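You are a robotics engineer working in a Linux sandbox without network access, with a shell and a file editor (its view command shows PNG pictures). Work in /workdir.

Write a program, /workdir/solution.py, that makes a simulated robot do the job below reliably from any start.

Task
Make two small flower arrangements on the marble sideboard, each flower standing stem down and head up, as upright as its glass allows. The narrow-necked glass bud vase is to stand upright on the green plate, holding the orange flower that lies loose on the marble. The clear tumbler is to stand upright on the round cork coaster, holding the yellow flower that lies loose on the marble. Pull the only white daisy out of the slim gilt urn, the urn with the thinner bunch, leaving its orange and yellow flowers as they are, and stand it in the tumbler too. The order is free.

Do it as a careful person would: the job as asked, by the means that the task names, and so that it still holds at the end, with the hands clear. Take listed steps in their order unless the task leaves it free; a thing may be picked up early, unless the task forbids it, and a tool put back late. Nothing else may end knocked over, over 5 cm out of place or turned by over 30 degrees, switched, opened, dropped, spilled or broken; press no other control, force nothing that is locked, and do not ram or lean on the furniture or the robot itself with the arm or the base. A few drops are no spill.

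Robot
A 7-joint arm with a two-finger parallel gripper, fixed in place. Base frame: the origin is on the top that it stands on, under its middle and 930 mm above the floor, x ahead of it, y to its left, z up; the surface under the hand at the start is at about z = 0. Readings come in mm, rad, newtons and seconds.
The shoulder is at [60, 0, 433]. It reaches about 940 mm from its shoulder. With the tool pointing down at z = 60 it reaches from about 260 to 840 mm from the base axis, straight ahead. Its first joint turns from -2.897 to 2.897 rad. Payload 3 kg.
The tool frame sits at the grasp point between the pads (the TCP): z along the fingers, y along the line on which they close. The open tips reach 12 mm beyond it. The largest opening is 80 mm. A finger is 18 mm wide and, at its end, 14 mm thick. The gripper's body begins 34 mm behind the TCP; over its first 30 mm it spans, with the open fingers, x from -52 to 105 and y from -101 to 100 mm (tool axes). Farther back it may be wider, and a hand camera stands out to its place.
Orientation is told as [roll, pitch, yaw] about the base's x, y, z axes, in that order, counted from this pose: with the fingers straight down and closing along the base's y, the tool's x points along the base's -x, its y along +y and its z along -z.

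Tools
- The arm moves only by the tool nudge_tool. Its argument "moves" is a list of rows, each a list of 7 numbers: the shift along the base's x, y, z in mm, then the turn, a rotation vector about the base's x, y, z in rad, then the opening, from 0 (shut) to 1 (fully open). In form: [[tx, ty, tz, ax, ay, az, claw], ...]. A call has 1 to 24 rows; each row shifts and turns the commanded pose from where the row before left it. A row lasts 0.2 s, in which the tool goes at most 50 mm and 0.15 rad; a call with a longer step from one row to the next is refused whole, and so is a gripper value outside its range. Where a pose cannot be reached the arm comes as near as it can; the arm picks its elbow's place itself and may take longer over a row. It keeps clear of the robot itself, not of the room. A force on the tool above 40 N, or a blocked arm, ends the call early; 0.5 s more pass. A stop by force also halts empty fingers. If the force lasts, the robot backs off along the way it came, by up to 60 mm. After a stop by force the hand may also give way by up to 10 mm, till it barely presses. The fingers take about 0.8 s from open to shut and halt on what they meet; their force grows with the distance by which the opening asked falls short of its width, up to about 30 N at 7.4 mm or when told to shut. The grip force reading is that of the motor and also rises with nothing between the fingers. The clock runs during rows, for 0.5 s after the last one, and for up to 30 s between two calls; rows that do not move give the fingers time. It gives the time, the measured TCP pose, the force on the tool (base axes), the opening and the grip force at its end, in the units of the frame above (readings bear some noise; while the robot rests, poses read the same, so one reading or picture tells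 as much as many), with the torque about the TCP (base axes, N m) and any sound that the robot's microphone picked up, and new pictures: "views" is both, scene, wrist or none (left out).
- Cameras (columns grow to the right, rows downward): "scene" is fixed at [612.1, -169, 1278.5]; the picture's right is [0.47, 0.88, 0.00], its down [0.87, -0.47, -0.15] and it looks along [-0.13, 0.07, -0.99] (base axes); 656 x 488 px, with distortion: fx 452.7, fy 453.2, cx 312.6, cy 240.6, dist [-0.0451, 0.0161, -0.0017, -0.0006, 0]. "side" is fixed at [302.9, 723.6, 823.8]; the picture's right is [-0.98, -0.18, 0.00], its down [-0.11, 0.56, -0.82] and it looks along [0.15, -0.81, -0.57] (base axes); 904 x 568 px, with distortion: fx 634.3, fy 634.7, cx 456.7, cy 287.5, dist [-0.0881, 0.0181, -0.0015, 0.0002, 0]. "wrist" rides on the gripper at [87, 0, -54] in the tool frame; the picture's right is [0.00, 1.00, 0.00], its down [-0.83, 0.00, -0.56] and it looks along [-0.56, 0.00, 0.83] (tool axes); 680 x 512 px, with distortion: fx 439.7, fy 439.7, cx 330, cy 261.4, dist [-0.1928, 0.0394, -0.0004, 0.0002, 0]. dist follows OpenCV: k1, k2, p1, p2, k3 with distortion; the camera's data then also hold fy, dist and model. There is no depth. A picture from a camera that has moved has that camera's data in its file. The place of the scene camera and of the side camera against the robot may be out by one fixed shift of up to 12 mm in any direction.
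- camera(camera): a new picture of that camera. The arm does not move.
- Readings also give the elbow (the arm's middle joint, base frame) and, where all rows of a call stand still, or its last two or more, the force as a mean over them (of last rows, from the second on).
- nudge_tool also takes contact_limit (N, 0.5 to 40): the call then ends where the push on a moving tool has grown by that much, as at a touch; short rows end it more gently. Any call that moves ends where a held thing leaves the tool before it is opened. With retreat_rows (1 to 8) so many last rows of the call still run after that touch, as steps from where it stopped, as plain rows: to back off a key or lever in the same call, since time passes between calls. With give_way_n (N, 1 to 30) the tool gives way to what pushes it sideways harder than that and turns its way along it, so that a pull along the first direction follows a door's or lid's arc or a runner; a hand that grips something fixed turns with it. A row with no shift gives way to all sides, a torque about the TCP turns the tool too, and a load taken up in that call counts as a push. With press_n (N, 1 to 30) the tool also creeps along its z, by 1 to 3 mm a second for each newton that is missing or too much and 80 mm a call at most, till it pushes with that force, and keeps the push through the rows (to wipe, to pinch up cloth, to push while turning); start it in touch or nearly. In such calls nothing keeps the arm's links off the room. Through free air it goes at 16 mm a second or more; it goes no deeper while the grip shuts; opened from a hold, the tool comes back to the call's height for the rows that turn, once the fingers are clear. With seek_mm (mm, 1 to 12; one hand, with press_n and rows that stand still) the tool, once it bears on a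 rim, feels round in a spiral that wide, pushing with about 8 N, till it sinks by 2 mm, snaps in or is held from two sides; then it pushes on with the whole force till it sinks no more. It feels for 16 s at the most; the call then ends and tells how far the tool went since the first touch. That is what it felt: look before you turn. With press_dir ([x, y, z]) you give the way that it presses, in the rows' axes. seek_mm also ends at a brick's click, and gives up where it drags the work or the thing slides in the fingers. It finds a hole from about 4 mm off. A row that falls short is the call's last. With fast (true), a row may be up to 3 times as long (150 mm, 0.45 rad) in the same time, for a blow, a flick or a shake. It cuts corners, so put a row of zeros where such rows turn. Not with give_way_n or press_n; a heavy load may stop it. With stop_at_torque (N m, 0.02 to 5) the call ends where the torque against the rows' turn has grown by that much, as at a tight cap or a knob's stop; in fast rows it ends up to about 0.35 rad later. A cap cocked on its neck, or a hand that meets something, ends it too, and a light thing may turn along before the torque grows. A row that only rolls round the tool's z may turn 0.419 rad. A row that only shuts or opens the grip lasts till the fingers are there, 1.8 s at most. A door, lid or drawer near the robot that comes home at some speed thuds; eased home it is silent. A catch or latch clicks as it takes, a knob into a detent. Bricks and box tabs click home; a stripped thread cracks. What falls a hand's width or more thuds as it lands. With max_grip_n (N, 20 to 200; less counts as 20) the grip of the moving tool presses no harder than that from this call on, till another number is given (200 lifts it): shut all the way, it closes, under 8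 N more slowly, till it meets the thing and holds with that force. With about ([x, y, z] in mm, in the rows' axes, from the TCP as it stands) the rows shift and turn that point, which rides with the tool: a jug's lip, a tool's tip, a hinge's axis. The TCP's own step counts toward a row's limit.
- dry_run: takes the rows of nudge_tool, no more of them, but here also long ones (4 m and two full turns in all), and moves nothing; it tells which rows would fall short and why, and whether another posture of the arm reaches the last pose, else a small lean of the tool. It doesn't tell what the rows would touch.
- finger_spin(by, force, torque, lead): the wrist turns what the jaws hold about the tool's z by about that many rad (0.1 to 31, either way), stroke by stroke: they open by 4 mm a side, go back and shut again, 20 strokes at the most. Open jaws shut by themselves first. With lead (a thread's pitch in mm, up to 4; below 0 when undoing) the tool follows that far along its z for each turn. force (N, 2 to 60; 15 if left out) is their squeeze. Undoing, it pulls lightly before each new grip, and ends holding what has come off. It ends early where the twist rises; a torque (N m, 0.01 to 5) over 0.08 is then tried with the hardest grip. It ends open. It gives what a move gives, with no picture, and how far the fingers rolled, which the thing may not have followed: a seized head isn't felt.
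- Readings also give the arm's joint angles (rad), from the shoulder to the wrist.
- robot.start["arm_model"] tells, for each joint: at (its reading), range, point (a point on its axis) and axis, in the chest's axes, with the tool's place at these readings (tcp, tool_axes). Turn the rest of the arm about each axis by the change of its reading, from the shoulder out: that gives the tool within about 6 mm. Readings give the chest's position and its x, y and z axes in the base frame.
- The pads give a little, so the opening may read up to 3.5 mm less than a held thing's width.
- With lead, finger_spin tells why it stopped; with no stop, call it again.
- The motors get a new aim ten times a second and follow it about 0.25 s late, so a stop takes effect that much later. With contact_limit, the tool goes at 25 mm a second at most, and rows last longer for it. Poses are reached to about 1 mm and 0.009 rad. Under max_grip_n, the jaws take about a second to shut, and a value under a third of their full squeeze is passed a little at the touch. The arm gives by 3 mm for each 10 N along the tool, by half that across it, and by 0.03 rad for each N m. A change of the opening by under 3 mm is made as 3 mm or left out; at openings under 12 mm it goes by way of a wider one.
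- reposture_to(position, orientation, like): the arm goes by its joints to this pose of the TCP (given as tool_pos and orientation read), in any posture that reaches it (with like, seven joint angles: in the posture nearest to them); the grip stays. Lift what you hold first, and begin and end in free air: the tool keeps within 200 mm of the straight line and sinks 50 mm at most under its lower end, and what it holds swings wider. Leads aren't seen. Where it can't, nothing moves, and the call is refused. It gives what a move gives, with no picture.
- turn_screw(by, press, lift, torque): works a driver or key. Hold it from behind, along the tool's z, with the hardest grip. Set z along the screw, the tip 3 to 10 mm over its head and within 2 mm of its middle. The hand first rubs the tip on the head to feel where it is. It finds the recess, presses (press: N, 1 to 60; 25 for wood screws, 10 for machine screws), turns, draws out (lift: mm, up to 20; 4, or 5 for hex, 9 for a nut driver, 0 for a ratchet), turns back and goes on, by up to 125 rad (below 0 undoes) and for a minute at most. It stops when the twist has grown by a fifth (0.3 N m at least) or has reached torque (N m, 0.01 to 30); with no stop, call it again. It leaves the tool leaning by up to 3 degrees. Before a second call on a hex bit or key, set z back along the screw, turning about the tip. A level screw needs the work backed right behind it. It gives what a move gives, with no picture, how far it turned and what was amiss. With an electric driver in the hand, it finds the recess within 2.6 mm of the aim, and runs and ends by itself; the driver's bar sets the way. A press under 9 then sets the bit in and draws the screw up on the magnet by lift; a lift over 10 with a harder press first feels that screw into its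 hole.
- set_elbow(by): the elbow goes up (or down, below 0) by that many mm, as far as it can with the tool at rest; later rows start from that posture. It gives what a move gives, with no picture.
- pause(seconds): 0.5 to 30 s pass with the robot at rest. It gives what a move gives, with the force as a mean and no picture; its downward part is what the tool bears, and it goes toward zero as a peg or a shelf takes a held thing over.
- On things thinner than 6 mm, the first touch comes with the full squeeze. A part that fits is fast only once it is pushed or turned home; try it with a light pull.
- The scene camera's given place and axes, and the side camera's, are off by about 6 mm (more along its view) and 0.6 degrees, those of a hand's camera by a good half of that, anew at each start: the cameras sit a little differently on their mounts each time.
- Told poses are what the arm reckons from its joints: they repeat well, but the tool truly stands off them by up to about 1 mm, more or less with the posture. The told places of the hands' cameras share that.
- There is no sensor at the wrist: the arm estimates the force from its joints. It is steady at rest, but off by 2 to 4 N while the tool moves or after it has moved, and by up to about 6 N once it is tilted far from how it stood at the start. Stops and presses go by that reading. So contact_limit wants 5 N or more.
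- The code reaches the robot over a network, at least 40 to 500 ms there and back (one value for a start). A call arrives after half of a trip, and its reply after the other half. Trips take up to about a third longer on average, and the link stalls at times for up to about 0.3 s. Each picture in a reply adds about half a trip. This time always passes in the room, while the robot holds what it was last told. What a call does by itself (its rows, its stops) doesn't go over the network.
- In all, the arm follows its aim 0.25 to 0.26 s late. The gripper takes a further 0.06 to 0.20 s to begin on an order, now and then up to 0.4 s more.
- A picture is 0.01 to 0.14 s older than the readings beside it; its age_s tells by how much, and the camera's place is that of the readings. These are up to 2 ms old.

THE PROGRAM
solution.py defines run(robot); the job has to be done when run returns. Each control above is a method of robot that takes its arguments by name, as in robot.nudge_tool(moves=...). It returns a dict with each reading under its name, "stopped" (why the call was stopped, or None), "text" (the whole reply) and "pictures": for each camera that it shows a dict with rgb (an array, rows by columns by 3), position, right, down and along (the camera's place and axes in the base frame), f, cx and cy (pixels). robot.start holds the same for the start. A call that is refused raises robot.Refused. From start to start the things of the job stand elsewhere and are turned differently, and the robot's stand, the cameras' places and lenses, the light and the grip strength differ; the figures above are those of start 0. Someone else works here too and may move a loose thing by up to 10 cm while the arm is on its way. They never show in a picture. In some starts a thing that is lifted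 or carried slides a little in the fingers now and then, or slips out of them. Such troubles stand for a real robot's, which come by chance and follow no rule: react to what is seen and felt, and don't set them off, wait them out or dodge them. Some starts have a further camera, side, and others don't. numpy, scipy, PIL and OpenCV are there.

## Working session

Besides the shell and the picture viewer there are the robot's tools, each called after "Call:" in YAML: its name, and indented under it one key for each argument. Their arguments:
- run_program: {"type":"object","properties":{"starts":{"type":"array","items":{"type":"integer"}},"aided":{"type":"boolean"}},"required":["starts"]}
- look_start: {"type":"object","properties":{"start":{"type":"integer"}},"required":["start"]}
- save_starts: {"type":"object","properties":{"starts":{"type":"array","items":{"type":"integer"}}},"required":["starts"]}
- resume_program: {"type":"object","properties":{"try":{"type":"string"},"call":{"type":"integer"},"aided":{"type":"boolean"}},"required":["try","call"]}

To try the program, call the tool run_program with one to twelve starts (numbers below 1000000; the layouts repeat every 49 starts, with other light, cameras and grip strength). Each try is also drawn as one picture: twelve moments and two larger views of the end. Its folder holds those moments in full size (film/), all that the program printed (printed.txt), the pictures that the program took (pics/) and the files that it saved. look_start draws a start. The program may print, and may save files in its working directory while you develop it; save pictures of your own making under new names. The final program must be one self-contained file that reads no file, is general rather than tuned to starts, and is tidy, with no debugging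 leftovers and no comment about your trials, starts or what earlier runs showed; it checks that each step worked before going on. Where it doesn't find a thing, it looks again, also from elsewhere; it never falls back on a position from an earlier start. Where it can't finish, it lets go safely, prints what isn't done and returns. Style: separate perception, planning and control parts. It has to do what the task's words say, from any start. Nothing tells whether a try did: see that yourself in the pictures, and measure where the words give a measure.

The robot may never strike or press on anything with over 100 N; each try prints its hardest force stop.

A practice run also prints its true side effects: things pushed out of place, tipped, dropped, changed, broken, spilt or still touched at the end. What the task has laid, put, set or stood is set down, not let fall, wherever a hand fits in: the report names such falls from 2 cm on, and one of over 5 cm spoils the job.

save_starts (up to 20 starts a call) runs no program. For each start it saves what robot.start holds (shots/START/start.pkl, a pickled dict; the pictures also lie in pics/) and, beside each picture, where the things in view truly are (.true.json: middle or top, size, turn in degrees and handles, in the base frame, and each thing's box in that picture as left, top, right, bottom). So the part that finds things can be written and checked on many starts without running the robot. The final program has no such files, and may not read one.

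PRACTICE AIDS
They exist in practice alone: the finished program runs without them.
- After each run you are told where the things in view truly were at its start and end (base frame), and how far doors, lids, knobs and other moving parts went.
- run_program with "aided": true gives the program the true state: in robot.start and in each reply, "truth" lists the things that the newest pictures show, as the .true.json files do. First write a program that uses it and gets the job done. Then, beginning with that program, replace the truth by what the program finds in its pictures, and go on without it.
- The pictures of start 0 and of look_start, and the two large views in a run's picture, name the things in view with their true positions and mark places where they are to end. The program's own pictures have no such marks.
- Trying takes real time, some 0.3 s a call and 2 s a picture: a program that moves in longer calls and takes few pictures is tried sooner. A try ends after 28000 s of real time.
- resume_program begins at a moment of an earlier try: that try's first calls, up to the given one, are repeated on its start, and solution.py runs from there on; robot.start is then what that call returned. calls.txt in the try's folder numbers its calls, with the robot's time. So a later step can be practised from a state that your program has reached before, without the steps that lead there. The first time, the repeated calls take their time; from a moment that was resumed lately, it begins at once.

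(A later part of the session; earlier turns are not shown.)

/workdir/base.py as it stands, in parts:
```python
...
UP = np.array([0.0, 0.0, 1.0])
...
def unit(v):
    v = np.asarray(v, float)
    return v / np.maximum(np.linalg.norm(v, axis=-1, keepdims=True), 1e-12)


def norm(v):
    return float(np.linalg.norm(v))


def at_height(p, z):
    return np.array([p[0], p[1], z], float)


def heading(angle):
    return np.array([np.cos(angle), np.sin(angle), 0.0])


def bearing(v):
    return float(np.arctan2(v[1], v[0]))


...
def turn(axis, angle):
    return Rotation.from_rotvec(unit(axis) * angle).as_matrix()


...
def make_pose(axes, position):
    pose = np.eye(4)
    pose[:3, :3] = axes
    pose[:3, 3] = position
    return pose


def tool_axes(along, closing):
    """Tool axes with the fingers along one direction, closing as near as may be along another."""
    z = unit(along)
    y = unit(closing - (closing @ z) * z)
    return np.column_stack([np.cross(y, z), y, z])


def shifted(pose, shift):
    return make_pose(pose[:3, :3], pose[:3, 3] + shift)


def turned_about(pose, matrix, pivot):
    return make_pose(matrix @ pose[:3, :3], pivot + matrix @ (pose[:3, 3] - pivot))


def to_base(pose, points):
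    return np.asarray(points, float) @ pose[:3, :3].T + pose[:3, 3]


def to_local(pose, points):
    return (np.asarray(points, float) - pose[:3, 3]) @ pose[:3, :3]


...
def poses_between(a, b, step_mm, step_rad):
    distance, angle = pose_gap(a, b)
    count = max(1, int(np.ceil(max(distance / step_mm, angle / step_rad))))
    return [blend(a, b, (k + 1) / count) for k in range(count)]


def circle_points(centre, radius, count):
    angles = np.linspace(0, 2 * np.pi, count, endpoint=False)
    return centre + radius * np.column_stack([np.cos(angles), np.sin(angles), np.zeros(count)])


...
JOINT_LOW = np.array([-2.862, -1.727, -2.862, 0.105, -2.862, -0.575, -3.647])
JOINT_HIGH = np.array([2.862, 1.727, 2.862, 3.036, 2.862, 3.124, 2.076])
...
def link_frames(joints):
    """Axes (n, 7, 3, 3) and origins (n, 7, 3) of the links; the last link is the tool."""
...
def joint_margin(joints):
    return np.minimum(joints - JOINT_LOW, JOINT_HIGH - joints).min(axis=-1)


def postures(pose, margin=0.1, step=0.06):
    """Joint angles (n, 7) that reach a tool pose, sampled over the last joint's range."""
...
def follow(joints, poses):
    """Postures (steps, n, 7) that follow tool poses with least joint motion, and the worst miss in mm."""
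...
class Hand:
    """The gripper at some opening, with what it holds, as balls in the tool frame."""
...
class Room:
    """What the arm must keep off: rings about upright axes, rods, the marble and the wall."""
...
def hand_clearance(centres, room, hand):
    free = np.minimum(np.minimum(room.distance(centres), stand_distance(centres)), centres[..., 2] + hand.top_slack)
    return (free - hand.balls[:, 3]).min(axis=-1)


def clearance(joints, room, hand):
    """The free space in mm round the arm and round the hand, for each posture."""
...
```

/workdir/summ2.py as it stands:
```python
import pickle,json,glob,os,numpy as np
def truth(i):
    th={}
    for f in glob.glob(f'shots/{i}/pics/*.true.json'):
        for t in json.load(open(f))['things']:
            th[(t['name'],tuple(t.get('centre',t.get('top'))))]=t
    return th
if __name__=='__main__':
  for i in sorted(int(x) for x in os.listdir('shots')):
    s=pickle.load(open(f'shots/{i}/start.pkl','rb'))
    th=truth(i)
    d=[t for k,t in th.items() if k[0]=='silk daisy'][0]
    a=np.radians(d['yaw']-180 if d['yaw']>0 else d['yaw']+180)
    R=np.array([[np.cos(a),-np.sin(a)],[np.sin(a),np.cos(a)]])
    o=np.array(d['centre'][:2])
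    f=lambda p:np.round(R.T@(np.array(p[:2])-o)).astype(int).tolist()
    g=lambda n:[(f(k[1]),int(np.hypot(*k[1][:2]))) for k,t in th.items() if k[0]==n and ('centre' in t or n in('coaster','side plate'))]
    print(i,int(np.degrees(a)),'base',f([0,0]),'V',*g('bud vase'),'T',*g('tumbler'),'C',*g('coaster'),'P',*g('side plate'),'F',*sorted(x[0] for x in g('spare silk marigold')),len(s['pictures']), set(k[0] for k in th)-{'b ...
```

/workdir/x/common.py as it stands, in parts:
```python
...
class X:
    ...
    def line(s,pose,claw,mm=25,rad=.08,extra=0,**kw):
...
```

View /workdir/v/a.png

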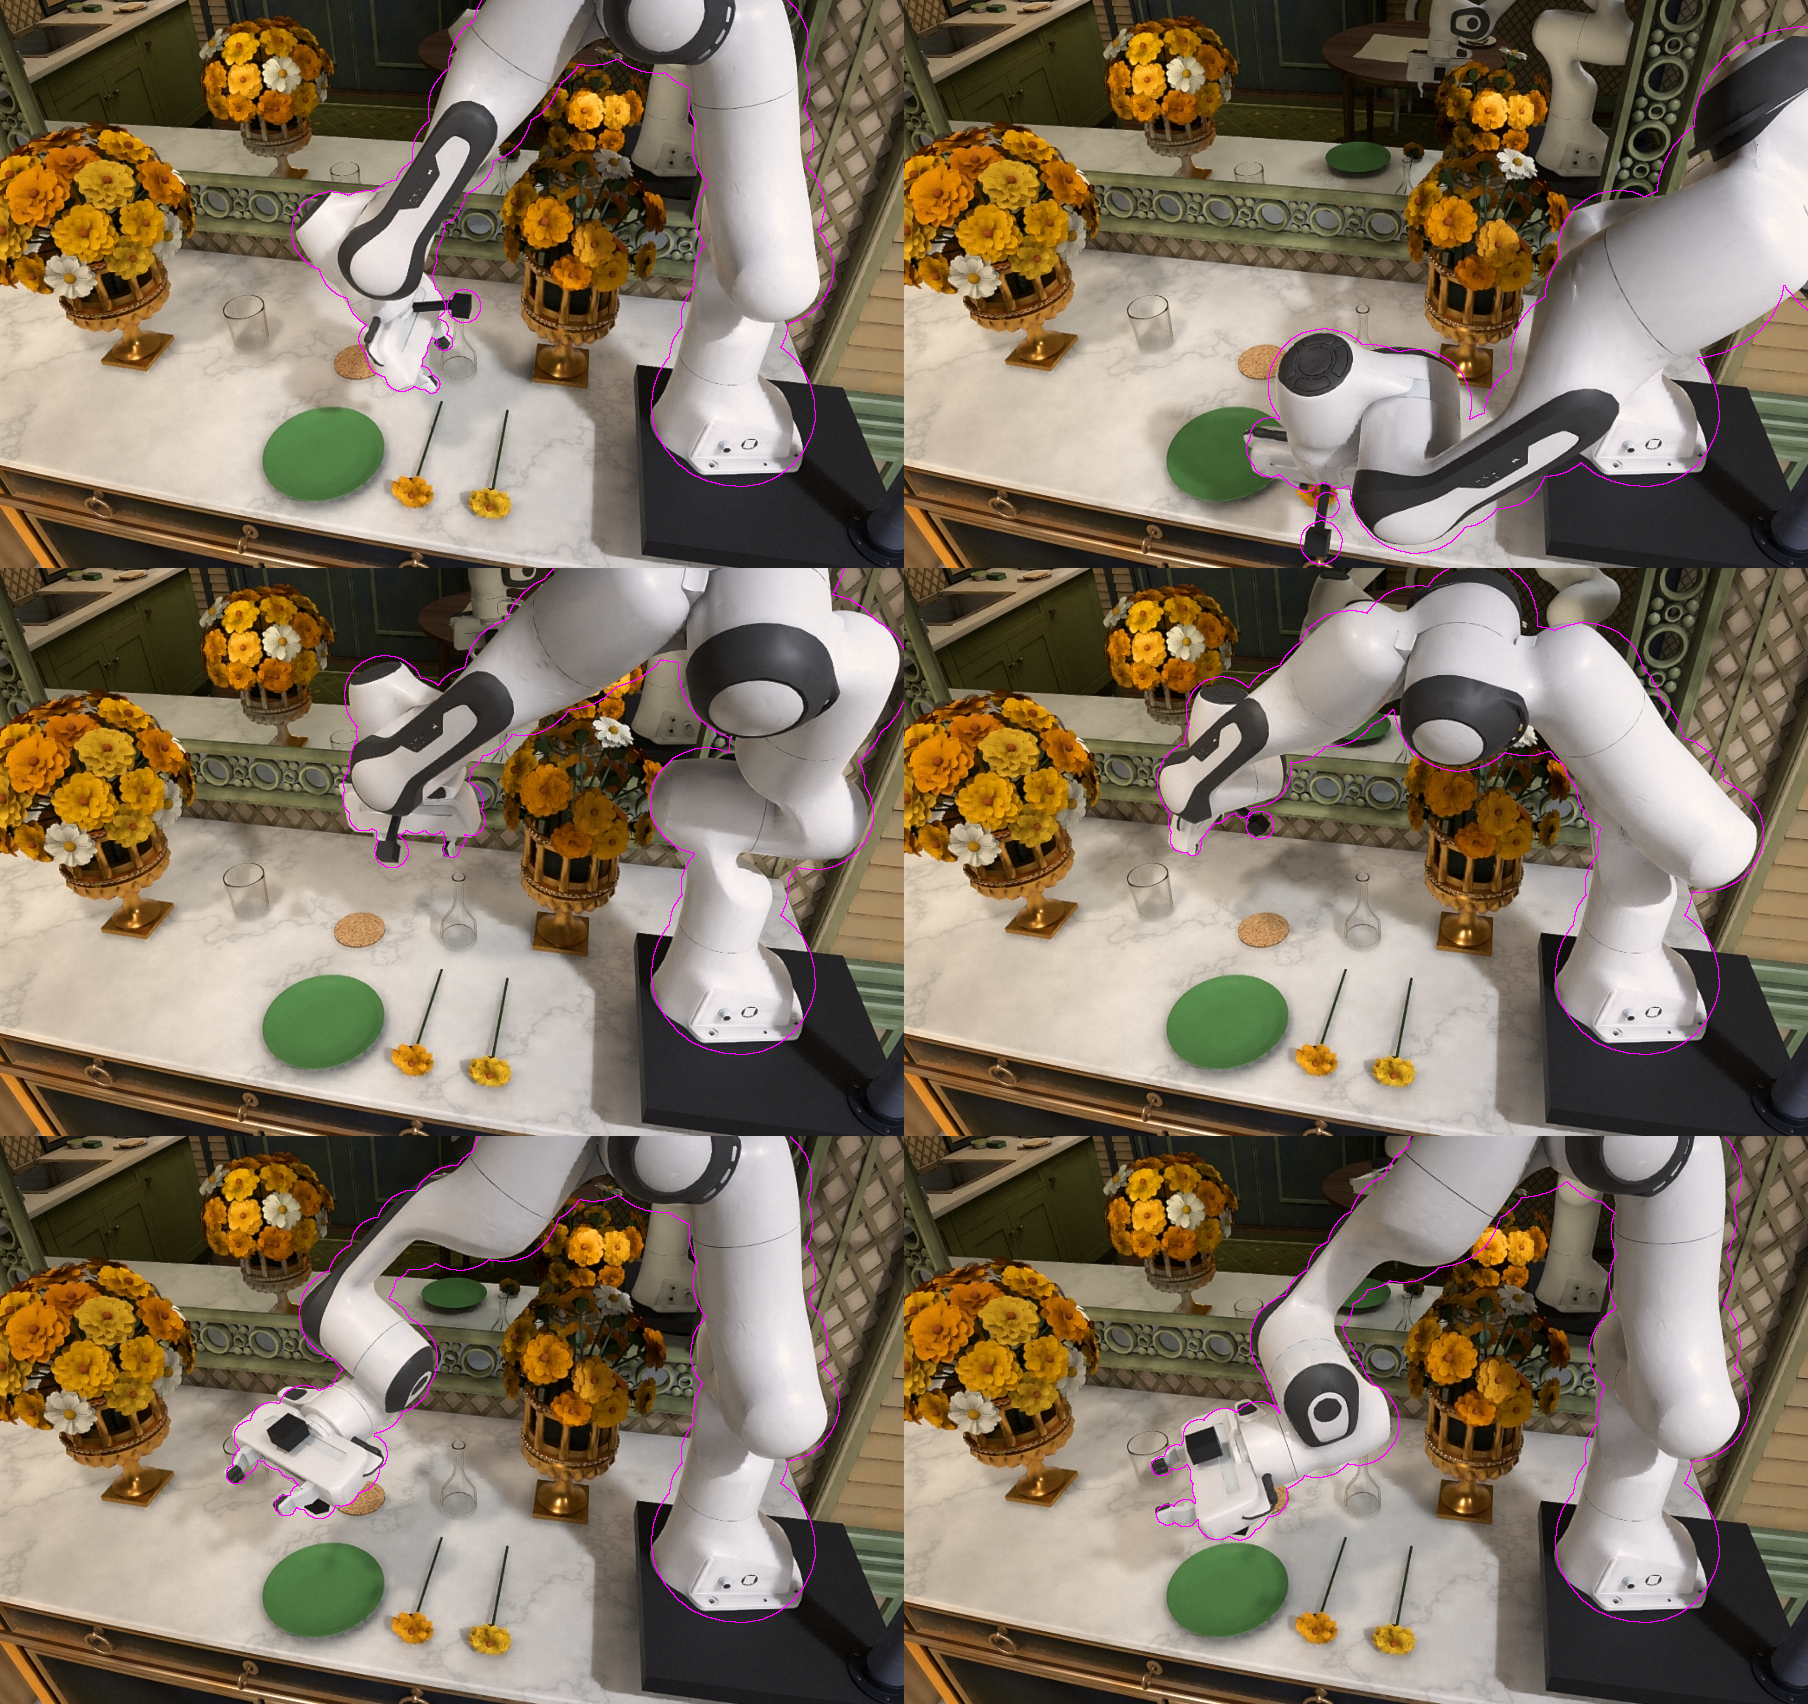

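```bash
cd /workdir; cat > src/00_head.py <<'E'
"""Makes two small flower arrangements on a marble sideboard.

The parts, in order: geometry, the things and their sizes, perception (pictures
to places), planning (places to motions), control (motions to robot calls) and
the job itself, which looks, acts and checks step by step.
"""

from dataclasses import dataclass, field

import cv2
import numpy as np
from scipy import ndimage, optimize
from scipy.spatial.transform import Rotation


E
cat > src/15_things.py <<'E'
# =============================================================================
# The things and their sizes
# =============================================================================

@dataclass(frozen=True)
class Round:
    """A round thing, known in pictures by the circle of its upper edge."""
    name: str
    radius: float
    height: float
    floor: float    # height of the face that it carries things on


@dataclass(frozen=True)
class Urn:
    name: str
    bunch_radius: float
    bunch_height: float
    rings: tuple    # its outline: inner, outer, low, high, rounding


@dataclass(frozen=True)
class Kind:
    name: str
    length: float   # from the stem's tip to the middle of the head
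    hold: float     # from the stem's tip to where the fingers take it


VASE = Round('bud vase', 11.3, 150.0, 12.0)
TUMBLER = Round('tumbler', 39.0, 92.0, 12.0)
PLATE = Round('green plate', 100.0, 19.0, 6.0)
COASTER = Round('cork coaster', 50.0, 6.0, 6.0)
SUPPORT = {VASE: PLATE, TUMBLER: COASTER}
OUTLINE = {
    VASE: ((0, 15, 0, 68, 20), (0, 0, 60, 138, 14)),
    TUMBLER: ((0, 38, 0, 90, 3),),
    PLATE: ((0, 96, 0, 4, 3), (75, 97, 0, 17, 3)),
    COASTER: ((0, 48, 0, 4, 2),)}

SLIM_URN = Urn('slim urn', 140.0, 325.0, ((0, 72, 0, 100, 5), (0, 70, 120, 240, 30),
                                          (0, 108, 290, 300, 36), (116, 116, 330, 370, 33)))
FULL_URN = Urn('full urn', 178.0, 330.0, ((0, 72, 0, 100, 5), (0, 80, 130, 240, 35), (0, 0, 330, 330, 182)))
HOLDER_FLOOR, HOLDER_TOP = 184.0, 236.0

ORANGE = Kind('orange flower', 225.0, 172.0)
YELLOW = Kind('yellow flower', 225.0, 172.0)
DAISY = Kind('white daisy', 268.0, 224.0)
STEM_RADIUS, HEAD_RADIUS = 2.5, 33.0
LEAF_DEPTH = 33.0       # the leaves begin this far below the middle of a head
RESTING_HEAD = 22.5     # the middle of a lying flower's head above the marble
MIRROR_FRAME = 62.0     # how far the mirror's frame stands out from the wall


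@dataclass
class Flower:
    kind: Kind
    tip: np.ndarray
    axis: np.ndarray

    def at(self, distance):
        return self.tip + np.multiply.outer(distance, self.axis)

    @property
    def head(self):
        return self.at(self.kind.length)

    def moved(self, pose):
        return Flower(self.kind, to_base(pose, self.tip), pose[:3, :3] @ self.axis)


@dataclass
class Marble:
    """The sideboard's top: a strip between the wall and the front edge."""
    outward: np.ndarray
    back: float
    front: float

    def holds(self, points, margin=0.0):
        depth = np.asarray(points) @ self.outward
        return (depth > self.back + margin) & (depth < self.front - margin)


@dataclass
class Layout:
    """Where things are believed to be. A place is the middle of a thing's foot."""
    marble: Marble = None
    urns: dict = field(default_factory=dict)
    places: dict = field(default_factory=dict)
    flowers: dict = field(default_factory=dict)


E
cat >> src/32_room.py <<'E'
def room_of(layout, without=()):
    """The obstacles of a layout, but for the named things."""
    rings, rods = [], []
    outlines = [(urn.rings, place) for urn, place in layout.urns.items()]
    outlines += [(OUTLINE[thing], place) for thing, place in layout.places.items() if thing not in without]
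    for outline, place in outlines:
        rings += [(place[0], place[1], inner, outer, low + place[2], high + place[2], rounding)
                  for inner, outer, low, high, rounding in outline]
    for kind, flower in layout.flowers.items():
        if kind not in without:
            rods += [(*flower.tip, *flower.head, 4.0), (*flower.head, *flower.head, HEAD_RADIUS)]
    wall = layout.marble and (layout.marble.outward, layout.marble.back + MIRROR_FRAME)
    return Room(rings, rods, wall)


def glass_load(glass, foot, pose):
    """Balls, in the frame of a tool pose, that cover a glass with its foot at some place."""
    if glass is VASE:
        balls = [(foot + UP * z, r) for z, r in ((55, 36), (100, 18))]
        balls += [(p, 14) for p in circle_points(foot + UP * 13, 22, 6)]
    else:
        balls = [(p, 19) for z in (18, 72) for p in circle_points(foot + UP * z, 23, 7)]
    return np.array([(*to_local(pose, centre), radius) for centre, radius in balls])


def flower_load(held):
    """Balls that cover a flower given in the tool frame."""
    stem = held.at(np.linspace(5, held.kind.length - 75, 8))
    return np.vstack([np.column_stack([stem, np.full(len(stem), 6.0)]), [*held.head, HEAD_RADIUS - 5]])


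E
cat > src/34_search.py <<'E'
# =============================================================================
# Planning: choosing a posture and a way to it
# =============================================================================

@dataclass
class Leg:
    """A straight move of the tool to a pose."""
    pose: np.ndarray
    room: Room
    hand: Hand


@dataclass
class Manoeuvre:
    """Straight moves that begin at the first leg's pose; cost tells how unwelcome it is."""
    legs: list
    cost: float = 0.0
    note: object = None
    joints: np.ndarray = None       # the posture to begin in, once chosen
    last_joints: np.ndarray = None

    @property
    def poses(self):
        return [leg.pose for leg in self.legs]


LEAST_ARM_GAP, LEAST_HAND_GAP, LEAST_JOINT_MARGIN, LEAST_BEND = 12.0, 3.0, 0.08, 0.68
JOINT_WEIGHT = np.array([1.0, 1.0, 0.8, 0.8, 0.5, 0.5, 0.3])


def tightness(gap, wanted, least):
    """A cost that grows as a gap falls below the wanted one, and is infinite below the least."""
    return np.where(gap < least, np.inf, (np.maximum(wanted - gap, 0) / (wanted - least)) ** 2)


def hand_cost(gap):
    return 4 * tightness(gap, 30.0, LEAST_HAND_GAP)


def posture_cost(track, room, hand):
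    """The worst cost along a track (steps, n, 7), and that part of it which is the hand's."""
    arm_gap, hand_gap = (gap.reshape(track.shape[:2]).min(0) for gap in clearance(track.reshape(-1, 7), room, hand))
    return np.array([4 * tightness(arm_gap, 55.0, LEAST_ARM_GAP), hand_cost(hand_gap),
                     3 * tightness(joint_margin(track).min(0), 0.4, LEAST_JOINT_MARGIN),
                     3 * tightness(track[..., 3].min(0), 1.1, LEAST_BEND)])


def rehearse(legs, joints):
    """The cost of the legs from each of some postures, and the postures at their end."""
    worst = posture_cost(joints[None], legs[0].room, legs[0].hand)
    last = joints.copy()
    for before, leg in zip(legs, legs[1:]):
        alive = np.flatnonzero(np.isfinite(worst.sum(0)))
        if not len(alive):
            break
        track, miss = follow(last[alive], poses_between(before.pose, leg.pose, 25.0, 0.15))
        worst[:, alive] = np.maximum(worst[:, alive], posture_cost(track, leg.room, leg.hand))
        worst[0, alive[miss > 1.5]] = np.inf
        last[alive] = track[-1]
    return worst.sum(0), last


def least_cost(manoeuvre):
    """A lower bound on a manoeuvre's cost, from the hand alone."""
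    gap = min(hand_clearance(to_base(leg.pose, leg.hand.balls[:, :3]), leg.room, leg.hand) for leg in manoeuvre.legs)
    return manoeuvre.cost + float(hand_cost(gap))


def ranked(manoeuvres, now, count=1, stay=False):
    """The cheapest manoeuvres that the arm can do, each with its posture; with stay, from the posture now."""
    bounded = sorted(((least_cost(m), k) for k, m in enumerate(manoeuvres)))
    best = []
    for bound, k in bounded:
        if not np.isfinite(bound) or (len(best) >= count and bound >= best[count - 1].cost):
            break
        legs = manoeuvres[k].legs
        joints = now[None] if stay else postures(legs[0].pose, step=0.12)
        if not len(joints):
            continue
        cost, last = rehearse(legs, joints)
        if not stay:
            cost = cost + 0.15 * np.linalg.norm((joints - now) * JOINT_WEIGHT, axis=1) + 0.15 * joints[:, 2] ** 2
        pick = int(np.argmin(cost))
        if np.isfinite(cost[pick]):
            best.append(Manoeuvre(legs, manoeuvres[k].cost + cost[pick], manoeuvres[k].note, joints[pick], last[pick]))
            best.sort(key=lambda m: m.cost)
    return best[:count]


def cheapest(manoeuvres, now, stay=False):
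    return next(iter(ranked(manoeuvres, now, 1, stay)), None)


class Transit:
    """Finds a free way between two postures, as a list of postures joined by straight joint motions."""

    def __init__(self, start, goal, room, hand, margin, marble=None):
        self.ends, self.room, self.hand, self.margin, self.marble = np.array([start, goal]), room, hand, margin, marble
        self.end_gaps = self.gaps(self.ends)
        self.random = np.random.default_rng(1)

    def gaps(self, joints):
        arm_gap, hand_gap = clearance(joints, self.room, self.hand)
        gap = np.minimum(arm_gap - 10, hand_gap)
        if self.marble is not None:
            over_marble = self.marble.front - link_frames(joints)[1][:, 6] @ self.marble.outward
            gap = np.minimum(gap, over_marble)
        return gap

    def free(self, joints):
        """Near the two ends the way may be as tight as they are."""
        away = np.linalg.norm((joints[:, None] - self.ends) * JOINT_WEIGHT, axis=2)
        return self.gaps(joints) >= np.minimum(self.margin, (self.end_gaps - 1.5 + 30 * away).min(axis=1))

    def reach(self, a, b):
        """How far the straight way from a to b is free: the posture there, and whether it is b."""
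        count = int(np.linalg.norm((b - a) * JOINT_WEIGHT) / 0.03) + 2
        steps = np.linspace(a, b, count)
        blocked = np.flatnonzero(~self.free(steps))
        return (b, True) if not len(blocked) else (steps[max(blocked[0] - 2, 0)], False)

    def grow(self, tree, target):
        nodes, parents = tree
        near = int(np.argmin((((np.array(nodes) - target) * JOINT_WEIGHT) ** 2).sum(1)))
        node, arrived = self.reach(nodes[near], target)
        if arrived or norm(node - nodes[near]) > 0.04:
            nodes.append(node)
            parents.append(near)
            return node, arrived
        return None, False

    def sample(self, tree):
        if self.random.random() < 0.5:
            around = tree[0][self.random.integers(len(tree[0]))]
        else:
            around = self.ends[0] + self.random.random() * (self.ends[1] - self.ends[0])
        spread = self.random.choice([0.15, 0.3, 0.6])
        return np.clip(around + self.random.normal(size=7) * spread / JOINT_WEIGHT, JOINT_LOW + 0.15, JOINT_HIGH - 0.15)

    def shorten(self, path):
        for _ in range(60):
            if len(path) == 2:
                break
            i, j = sorted(self.random.choice(len(path) - 1, 2, replace=False))
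            a = path[i] + self.random.random() * (path[i + 1] - path[i])
            b = path[j] + self.random.random() * (path[j + 1] - path[j])
            if self.reach(a, b)[1]:
                path = path[:i + 1] + [a, b] + path[j + 1:]
        short, i = [path[0]], 0
        while i < len(path) - 1:
            i = next((j for j in range(len(path) - 1, i + 1, -1) if self.reach(path[i], path[j])[1]), i + 1)
            short.append(path[i])
        return short

    def find(self, tries):
        if self.reach(*self.ends)[1]:
            return list(self.ends)
        trees = [([end], [-1]) for end in self.ends]
        for k in range(tries):
            node, _ = self.grow(trees[k % 2], self.sample(trees[k % 2]))
            if node is not None and self.grow(trees[1 - k % 2], node)[1]:
                halves = []
                for nodes, parents in trees:
                    half, index = [], len(nodes) - 1
                    while index >= 0:
                        half.append(nodes[index])
                        index = parents[index]
                    halves.append(half)
                return self.shorten(halves[0][::-1] + halves[1][1:])
        return None


def find_way(start, goal, room, hand, marble=None):
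    """A way with as wide a berth as can be had; given the marble, it keeps the hand above it if it can."""
    for margin, keep_over, tries in ((35.0, marble, 400), (20.0, marble, 600), (20.0, None, 600), (8.0, None, 1500)):
        way = Transit(start, goal, room, hand, margin, keep_over).find(tries)
        if way is not None:
            return way
    return None


def short_hops(way):
    """Splits a way into hops in which the tool stays near a straight line."""
    hops = []
    for a, b in zip(way, way[1:]):
        count = int(np.ceil(max(np.abs((b - a) * JOINT_WEIGHT).max() / 0.6, 1e-6)))
        hops += list(np.linspace(a, b, count + 1)[1:])
    return hops


E
cat > src/36_moves.py <<'E'
# =============================================================================
# Planning: the manoeuvres of the job
# =============================================================================

CAMERA_AT, CAMERA_ALONG = np.array([86.7, 0.0, -53.7]), unit([-0.562, 0.0, 0.827])
CAMERA_AXES = tool_axes(CAMERA_ALONG, np.array([0.0, 1.0, 0.0]))
AROUND = np.radians(np.arange(0, 360, 15))
APPROACH_OPENING = {VASE: 60.0, TUMBLER: 34.0}
STEM_OPENING = 36.0
STEM_SEAT = 2.0     # a held stem lies this far beyond the TCP, in the middle of the pads


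def leaning(azimuth, tilt):
    """The downward direction, tilted towards an azimuth."""
    return heading(azimuth) * np.sin(tilt) - UP * np.cos(tilt)


def look_options(target, distance, sights, room, hand, rolls=AROUND[::3]):
    """Poses from which the wrist camera sees a target along one of some (direction, cost) pairs."""
    options = []
    for along, cost in sights:
        level = unit(np.cross(along, UP)) if abs(along[2]) < 0.99 else np.array([0.0, 1.0, 0.0])
        for roll in rolls:
            axes = tool_axes(along, turn(along, roll) @ level) @ CAMERA_AXES.T
            pose = make_pose(axes, target - along * distance - axes @ CAMERA_AT)
            options.append(Manoeuvre([Leg(pose, room, hand)], cost + 0.2 * (1 + pose[2, 2])))
    return options


def glass_grips(glass, foot):
    """Tool poses, with costs, that hold the vase by its neck or the tumbler by its wall."""
    for azimuth in AROUND:
        for tilt in np.radians([0, 15, -15, 25, -25, 35, -35, 45, -45]):
            axes = tool_axes(leaning(azimuth, tilt), heading(azimuth + np.pi / 2))
            cost = 1.2 * tilt ** 2
            if glass is VASE:
                yield make_pose(axes, foot + UP * (glass.height - 22)), cost
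            else:
                for side in (1, -1):
                    wall = foot + side * axes[:, 1] * (glass.radius - 0.8) + UP * (glass.height - 9)
                    yield make_pose(axes, wall), cost


def glass_approach(glass, grip):
    """The two poses by which the open hand comes to a grip, and leaves it."""
    if glass is VASE:
        return shifted(grip, -grip[:3, 2] * 60 + UP * 15), shifted(grip, -grip[:3, 2] * 25)
    return shifted(grip, -grip[:3, 2] * 35 + UP * 32), shifted(grip, UP * 30)


def glass_picks(layout, glass):
    """Legs: before the glass, just before it, at it, lifted."""
    foot, room = layout.places[glass], room_of(layout, [glass])
    whole_room, open_hand = room_of(layout), Hand(APPROACH_OPENING[glass])
    options = []
    for grip, cost in glass_grips(glass, foot):
        far, near = glass_approach(glass, grip)
        full_hand = Hand(20.0, glass_load(glass, foot, grip), near_top=True)
        options.append(Manoeuvre([Leg(far, whole_room, open_hand), Leg(near, room, open_hand),
                                  Leg(grip, room, open_hand), Leg(shifted(grip, UP * 18), room, full_hand)], cost))
    return options


def glass_carries(layout, glass, pose, foot, goal):
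    """Ways to carry a held glass upright to a goal, low if possible.

    The last four legs: over the goal, set down, and two by which the open hand leaves.
    """
    load = glass_load(glass, foot, pose)
    carrying, setting, leaving = Hand(20.0, load, near_top=True), Hand(20.0), Hand(APPROACH_OPENING[glass])
    room, low_room = room_of(layout, [glass]), room_of(layout, [glass, PLATE, COASTER])
    across = unit(np.cross(goal - foot, UP))
    options = []
    for spin in np.radians([0, 25, -25, 50, -50, 80, -80, 110, -110, 145, -145]):
        def holding(place, part):
            return shifted(turned_about(pose, turn(UP, spin * part), foot), place - foot)
        down = holding(goal, 1)
        far, near = glass_approach(glass, down)
        for height in (36.0, 80.0, 125.0, 185.0):
            for detour in (0, 70, -70, 140, -140):
                start, end = at_height(foot, height), at_height(goal, height)
                middle = (start + end) / 2 + across * detour
                route = [holding(start + (middle - start) * part, part / 2) for part in (0, 0.5, 1)]
                route += [holding(middle + (end - middle) * part, 0.5 + part / 2) for part in (0.5, 1)]
                legs = [Leg(pose, low_room, setting)] + [Leg(p, low_room if height < 50 else room, carrying) for p in route]
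                legs += [Leg(down, room, setting), Leg(near, room, leaving), Leg(far, room, leaving)]
                off_marble = not layout.marble.holds(middle, 60)
                options.append(Manoeuvre(legs, 0.15 * spin ** 2 + (height - 36) / 25 + abs(detour) / 150 + 5 * off_marble))
    return options


def plan_glass_move(layout, glass, goal, now):
    """The pick from which the glass can best be carried to the goal."""
    best, best_cost = None, np.inf
    for pick in ranked(glass_picks(layout, glass), now, 12):
        if pick.cost >= best_cost:
            break
        lifted_foot = layout.places[glass] + pick.poses[3][:3, 3] - pick.poses[2][:3, 3]
        carry = cheapest(glass_carries(layout, glass, pick.poses[3], lifted_foot, goal), pick.last_joints, stay=True)
        if carry is not None and pick.cost + carry.cost < best_cost:
            best, best_cost = pick, pick.cost + carry.cost
    return best


def lying_picks(layout, flower):
    """Legs: above the stem, at it, lifted. The head lies on the side away from the camera."""
    room, closing = room_of(layout, [flower.kind]), unit(np.cross(UP, flower.axis))
    hand = Hand(STEM_OPENING, near_top=True)
    options = []
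    for pitch in np.radians([0, 8, 18, -5]):
        for roll in np.radians([0, 12, -12, 24, -24]):
            for nearer in (0.0, 10.0):
                axes = turn(flower.axis, roll) @ turn(closing, -pitch) @ tool_axes(-UP, closing)
                grip = make_pose(axes, flower.at(flower.kind.hold - nearer) - axes[:, 2] * STEM_SEAT)
                full = Hand(5.0, flower_load(flower.moved(np.linalg.inv(grip))), near_top=True)
                legs = [Leg(shifted(grip, -axes[:, 2] * 75), room, hand), Leg(grip, room, hand),
                        Leg(shifted(grip, UP * 35), room, hand), Leg(shifted(grip, UP * 70), room, full)]
                options.append(Manoeuvre(legs, 6 * pitch ** 2 + 8 * roll ** 2 + nearer / 10 + 0.5 * (pitch < 0)))
    return options


def daisy_picks(layout):
    """Legs: beside the daisy, at its stem, drawn out of the holder, above the bunch."""
    daisy, room, hand = layout.flowers[DAISY], room_of(layout, [DAISY]), Hand(STEM_OPENING)
    options = []
    for azimuth in AROUND:
        for pitch in np.radians([15, 22, 29, 36]):
            along = leaning(azimuth, np.pi / 2 - pitch)
            towards_palm = np.arcsin(-along @ daisy.axis)
            if towards_palm > np.radians(26):
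                continue
            axes = tool_axes(along, np.cross(along, daisy.axis))
            grip = make_pose(axes, daisy.at(DAISY.hold) - along * STEM_SEAT)
            legs = [Leg(shifted(grip, -heading(azimuth) * 60 + UP * 18), room, hand), Leg(grip, room, hand),
                    Leg(shifted(grip, UP * (HOLDER_TOP - HOLDER_FLOOR + 15)), room, hand),
                    Leg(shifted(grip, UP * 250), room, hand)]
            options.append(Manoeuvre(legs, 5 * max(towards_palm, 0) ** 2))
    return options


def stem_stances(glass, foot):
    """Where a stem's tip may stand in a glass and how it then leans, as (tip, axis) pairs."""
    floor = foot + UP * (glass.floor + 1.5)
    if glass is VASE:
        return [(floor, UP)]
    return [(floor + heading(a) * TIP_OUT, unit(heading(a) * (RIM_OUT - TIP_OUT) + UP * (glass.height - glass.floor)))
            for a in AROUND[::2]]


TIP_OUT, RIM_OUT = 17.0, 30.0


def insertions(layout, held, glass):
    """Legs: the tip above the glass, the stem standing in it, the open hand drawn back."""
    foot = layout.places[glass]
    room, whole_room = room_of(layout, [held.kind, glass]), room_of(layout, [held.kind])
    full, shut, leaving = Hand(5.0, flower_load(held)), Hand(5.0, flower_load(held)[-3:]), Hand(STEM_OPENING)
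    in_hand = tool_axes(held.axis, np.array([0.0, 1.0, 0.0]))
    options = []
    for tip, axis in stem_stances(glass, foot):
        for azimuth in AROUND:
            axes = tool_axes(axis, heading(azimuth)) @ in_hand.T
            forward = unit(at_height(axes[:, 2], 0))
            if axis @ forward < -0.05:
                continue
            down = make_pose(axes, tip - axes @ held.tip)
            above = shifted(down, UP * (glass.height - glass.floor + 25))
            legs = [Leg(above, room, full), Leg(down, room, shut), Leg(shifted(down, -axes[:, 2] * 30), room, leaving),
                    Leg(shifted(down, -axes[:, 2] * 60 + UP * 10), whole_room, leaving)]
            options.append(Manoeuvre(legs, 3 * (norm(axis[:2]) - axis @ forward), Flower(held.kind, tip, axis)))
    return options


E
cat src/00_head.py src/10_geometry.py src/15_things.py src/20_camera.py src/30_arm.py src/32_room.py src/34_search.py src/36_moves.py > base.py
cat > truelay.py <<'E'
from summ2 import truth
import numpy as np
def true_layout(B,i=None,things=None):
    th=list(truth(i).values()) if things is None else things
    d=[t for t in th if t['name']=='silk daisy' and np.hypot(*t['centre'][:2])<450][0]
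    a=np.radians(d['yaw']-180 if d['yaw']>0 else d['yaw']+180); a=np.round(a/(np.pi/4))*np.pi/4
    F=B.make_pose(B.turn(B.UP,a),[*d['centre'][:2],0]); tb=lambda p:B.to_base(F,p)
    out=F[:3,1]; L=B.Layout(B.Marble(out,tb([0,-300,0])@out,tb([0,392,0])@out))
    L.urns={B.SLIM_URN:tb([38,-28,0]),B.FULL_URN:tb([884,88,0])}
    for t in th:
        for n,k in (('bud vase',B.VASE),('tumbler',B.TUMBLER),('side plate',B.PLATE),('coaster',B.COASTER)):
            if t['name']==n: L.places[k]=B.at_height(t.get('centre',t.get('top')),0)
    ax=B.unit(F[:3,:3]@[0,224,20])
    L.flowers={B.YELLOW:B.Flower(B.YELLOW,tb([122,105,2.5]),ax),B.ORANGE:B.Flower(B.ORANGE,tb([242,105,2.5]),ax)}
    tip=tb([27,-20,184]);L.flowers[B.DAISY]=B.Flower(B.DAISY,tip,B.unit(tb([-3,2,450])-tip))
    return L,F
E
cat > feas.py <<'E'
import base as B,sys,time
from base import *
from truelay import true_layout
np.set_printoptions(precision=2,suppress=True,linewidth=200)
def gaps(m):
    q=m.joints[None];a,h=clearance(q,m.legs[0].room,m.legs[0].hand);a=a[0];h=h[0];mg=joint_margin(q)[0];b=q[0,3]
    for x,y in zip(m.legs,m.legs[1:]):
        tr,_=follow(q,poses_between(x.pose,y.pose,25,.15));q=tr[-1];A,H=clearance(tr[:,0],y.room,y.hand);a=min(a,A.min());h=min(h,H.min());mg=min(mg,joint_margin(tr).min());b=min(b,tr[...,3].min())
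    z=F[:3,:3].T@m.legs[1].pose[:3,2]
    return f'cost {m.cost:.1f} arm {a:.0f} hand {h:.0f} jm {mg:.2f} q4 {b:.2f} az {np.degrees(bearing(z)):.0f} tilt {np.degrees(np.arccos(-z[2])):.0f} q {m.joints}'
for i in map(int,sys.argv[1:]):
    L,F=true_layout(B,i);q=np.array([0,-.5,0,2.1,0,1.5,0.]);print('start',i)
    def go(name,m,hand,marble=None):
        global q,t
        if m is None: print('   ',name,'NONE');return False
        t1=time.time();w=find_way(q,m.joints,room_of(L,[k for k in held]),hand,marble)
        print('   ',name,gaps(m),'way',w and len(w),w and round(sum(norm(b-a) for a,b in zip(w,w[1:])),1),f't {t1-t:.1f} {time.time()-t1:.1f}');q=m.last_joints;t=time.time();return True
    t=time.time();held=[]
    for g in (VASE,TUMBLER):
        goal=L.places[SUPPORT[g]]+UP*6
        m=plan_glass_move(L,g,goal,q)
        if go(g.name,m,Hand(60)):
            c=cheapest(glass_carries(L,g,m.poses[3],L.places[g]+UP*18,goal),q,stay=True);print('       carry',gaps(c)[:44],'h',round(c.poses[1][2,3]-m.poses[2][2,3]));q=c.last_joints
        L.places[g]=goal
    for k,g in ((ORANGE,VASE),(YELLOW,TUMBLER),(DAISY,TUMBLER)):
        held=[];f=L.flowers[k];m=cheapest(daisy_picks(L) if k is DAISY else lying_picks(L,f),q)
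        if not go(k.name,m,Hand(36)): continue
        h=f.moved(np.linalg.inv(m.poses[1]));held=[k]
        m=cheapest(insertions(L,h,g),q)
        if go('  insert',m,Hand(5,flower_load(h)),L.marble): L.flowers[k]=m.note
E
python3 feas.py 0 4 21 47
```

```text
start 0
    bud vase cost 1.0 arm 54 hand 42 jm 0.58 q4 1.81 az 150 tilt 45 q [-0.46  0.64  0.04  1.81  0.05  1.47 -3.07] way 2 3.3 t 1.3 0.0
       carry cost 0.0 arm 54 hand 32 jm 0.58 q4 1.14 az 1 h 36
    tumbler cost 2.6 arm 37 hand 33 jm 0.23 q4 1.04 az -60 tilt 45 q [ 0.39  1.31 -0.79  1.29  0.02  0.37 -1.87] way 5 2.2 t 6.7 0.1
       carry cost 1.0 arm 39 hand 58 jm 0.28 q4 1.09 az - h 36
    orange flower cost 0.6 arm 52 hand 21 jm 0.49 q4 2.44 az 0 tilt 0 q [ 0.09  0.48  0.07  2.55 -0.28  0.11 -1.15] way 4 1.7 t 0.8 0.9
      insert cost 0.5 arm 45 hand 50 jm 0.57 q4 1.38 az 105 tilt 85 q [ 0.36  0.79 -0.75  1.66  1.51  2.19 -2.47] way 3 3.3 t 0.2 0.1
    yellow flower cost 0.7 arm 45 hand 30 jm 0.33 q4 2.53 az 0 tilt 0 q [ 1.31  0.56 -0.65  2.7   1.62  0.33 -2.47] way 6 4.4 t 0.1 1.1
      insert cost 1.1 arm 39 hand 35 jm 0.46 q4 1.95 az -45 tilt 76 q [ 0.84  0.82 -1.1   2.03 -2.19  0.4  -3.19] way 4 4.1 t 0.6 1.0
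    white daisy NONE
start 4
    bud vase cost 1.1 arm 53 hand 42 jm 0.46 q4 2.25 az 180 tilt 45 q [-0.94  0.45  0.52  2.25 -0.5   1.32 -3.19] way 4 3.6 t 3.0 0.2
       carry cost 0.3 arm 53 hand 30 jm 0.47 q4 1.88 az 1 h 36
    tumbler cost 1.1 arm 43 hand 21 jm 0.57 q4 1.39 az 30 tilt 25 q [-0.38  0.98  0.41  1.55 -0.19  0.31 -0.55] way 3 2.0 t 8.7 0.1
       carry cost 0.5 arm 43 hand 25 jm 0.61 q4 1.42 az 3 h 36
    orange flower cost 0.7 arm 49 hand 27 jm 0.35 q4 2.53 az 0 tilt 0 q [ 1.4   0.72 -0.88  2.69  1.66  0.53 -2.59] way 4 4.0 t 0.6 4.4
      insert cost 0.4 arm 62 hand 50 jm 0.93 q4 1.96 az 75 tilt 85 q [-0.74  0.41  0.43  2.11  1.35  1.42 -2.47] way 6 2.8 t 0.2 4.8
    yellow flower cost 4.2 arm 52 hand 15 jm 0.13 q4 2.73 az -179 tilt 12 q [ 1.47  0.58 -0.82  2.88  1.53  0.55 -2.47] way 3 2.9 t 0.2 4.5
      insert cost 1.1 arm 46 hand 38 jm 0.73 q4 1.52 az 44 tilt 87 q [-0.42  0.77 -0.05  1.65  1.82  1.34 -2.59] way 4 2.7 t 0.2 4.4
    white daisy NONE
start 21
    bud vase NONE
    tumbler cost 1.3 arm 44 hand 37 jm 0.32 q4 1.04 az -60 tilt 35 q [-0.67  1.21 -0.61  1.29  0.15  0.36  0.89] way 2 2.6 t 30.4 0.0
       carry cost 0.0 arm 57 hand 44 jm 0.37 q4 1.09 az - h 36
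    orange flower cost 0.3 arm 107 hand 27 jm 0.55 q4 2.35 az 0 tilt 0 q [-0.4   0.53 -0.26  2.48  0.71  0.2  -2.11] way 5 3.4 t 0.5 0.1
      insert cost 0.2 arm 69 hand 50 jm 0.63 q4 1.37 az 30 tilt 85 q [-0.98  0.72  0.09  1.52  2.15  0.8  -2.47] way 6 2.8 t 0.1 0.2
    yellow flower cost 0.3 arm 115 hand 30 jm 0.33 q4 2.44 az 0 tilt 0 q [-0.4   0.44 -0.1   2.7   1.43  0.04 -2.71] way 6 1.9 t 0.1 0.1
      insert cost 0.2 arm 55 hand 37 jm 0.93 q4 1.71 az 90 tilt 76 q [-1.15  0.56 -0.1   1.9   1.11  1.69 -2.59] way 5 2.4 t 0.7 0.3
    white daisy NONE
start 47
    bud vase cost 0.7 arm 56 hand 42 jm 0.43 q4 1.83 az 150 tilt 35 q [ 0.73  0.63 -0.36  1.83  0.28  1.35 -3.19] way 3 3.8 t 12.3 0.1
       carry cost 0.7 arm 56 hand 49 jm 0.44 q4 1.02 az 1 h 36
    tumbler cost 6.3 arm 23 hand 33 jm 0.13 q4 0.88 az -60 tilt 45 q [ 1.2   1.42 -0.88  1.18  0.25  0.43 -1.99] way 4 1.3 t 9.6 0.1
       carry cost 2.6 arm 37 hand 60 jm 0.17 q4 0.95 az - h 36
    orange flower cost 0.2 arm 55 hand 27 jm 0.62 q4 2.27 az 0 tilt 0 q [ 1.63  0.6  -0.48  2.42  0.99  0.32 -2.11] way 3 1.1 t 1.4 0.1
      insert cost 0.2 arm 64 hand 50 jm 0.39 q4 1.32 az 30 tilt 85 q [ 0.89  0.76 -0.12  1.47  2.35  0.76 -2.47] way 5 2.8 t 0.1 0.2
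    yellow flower cost 2.4 arm 54 hand 15 jm 0.38 q4 2.51 az 123 tilt 22 q [ 0.98  0.42 -0.03  2.63  0.98  0.43 -2.35] way 4 2.0 t 0.1 0.1
      insert cost 1.0 arm 65 hand 36 jm 0.34 q4 2.20 az -62 tilt 105 q [ 0.66  0.55  0.38  2.36 -1.98  1.93 -3.31] way 5 3.6 t 0.7 0.2
    white daisy NONE
```

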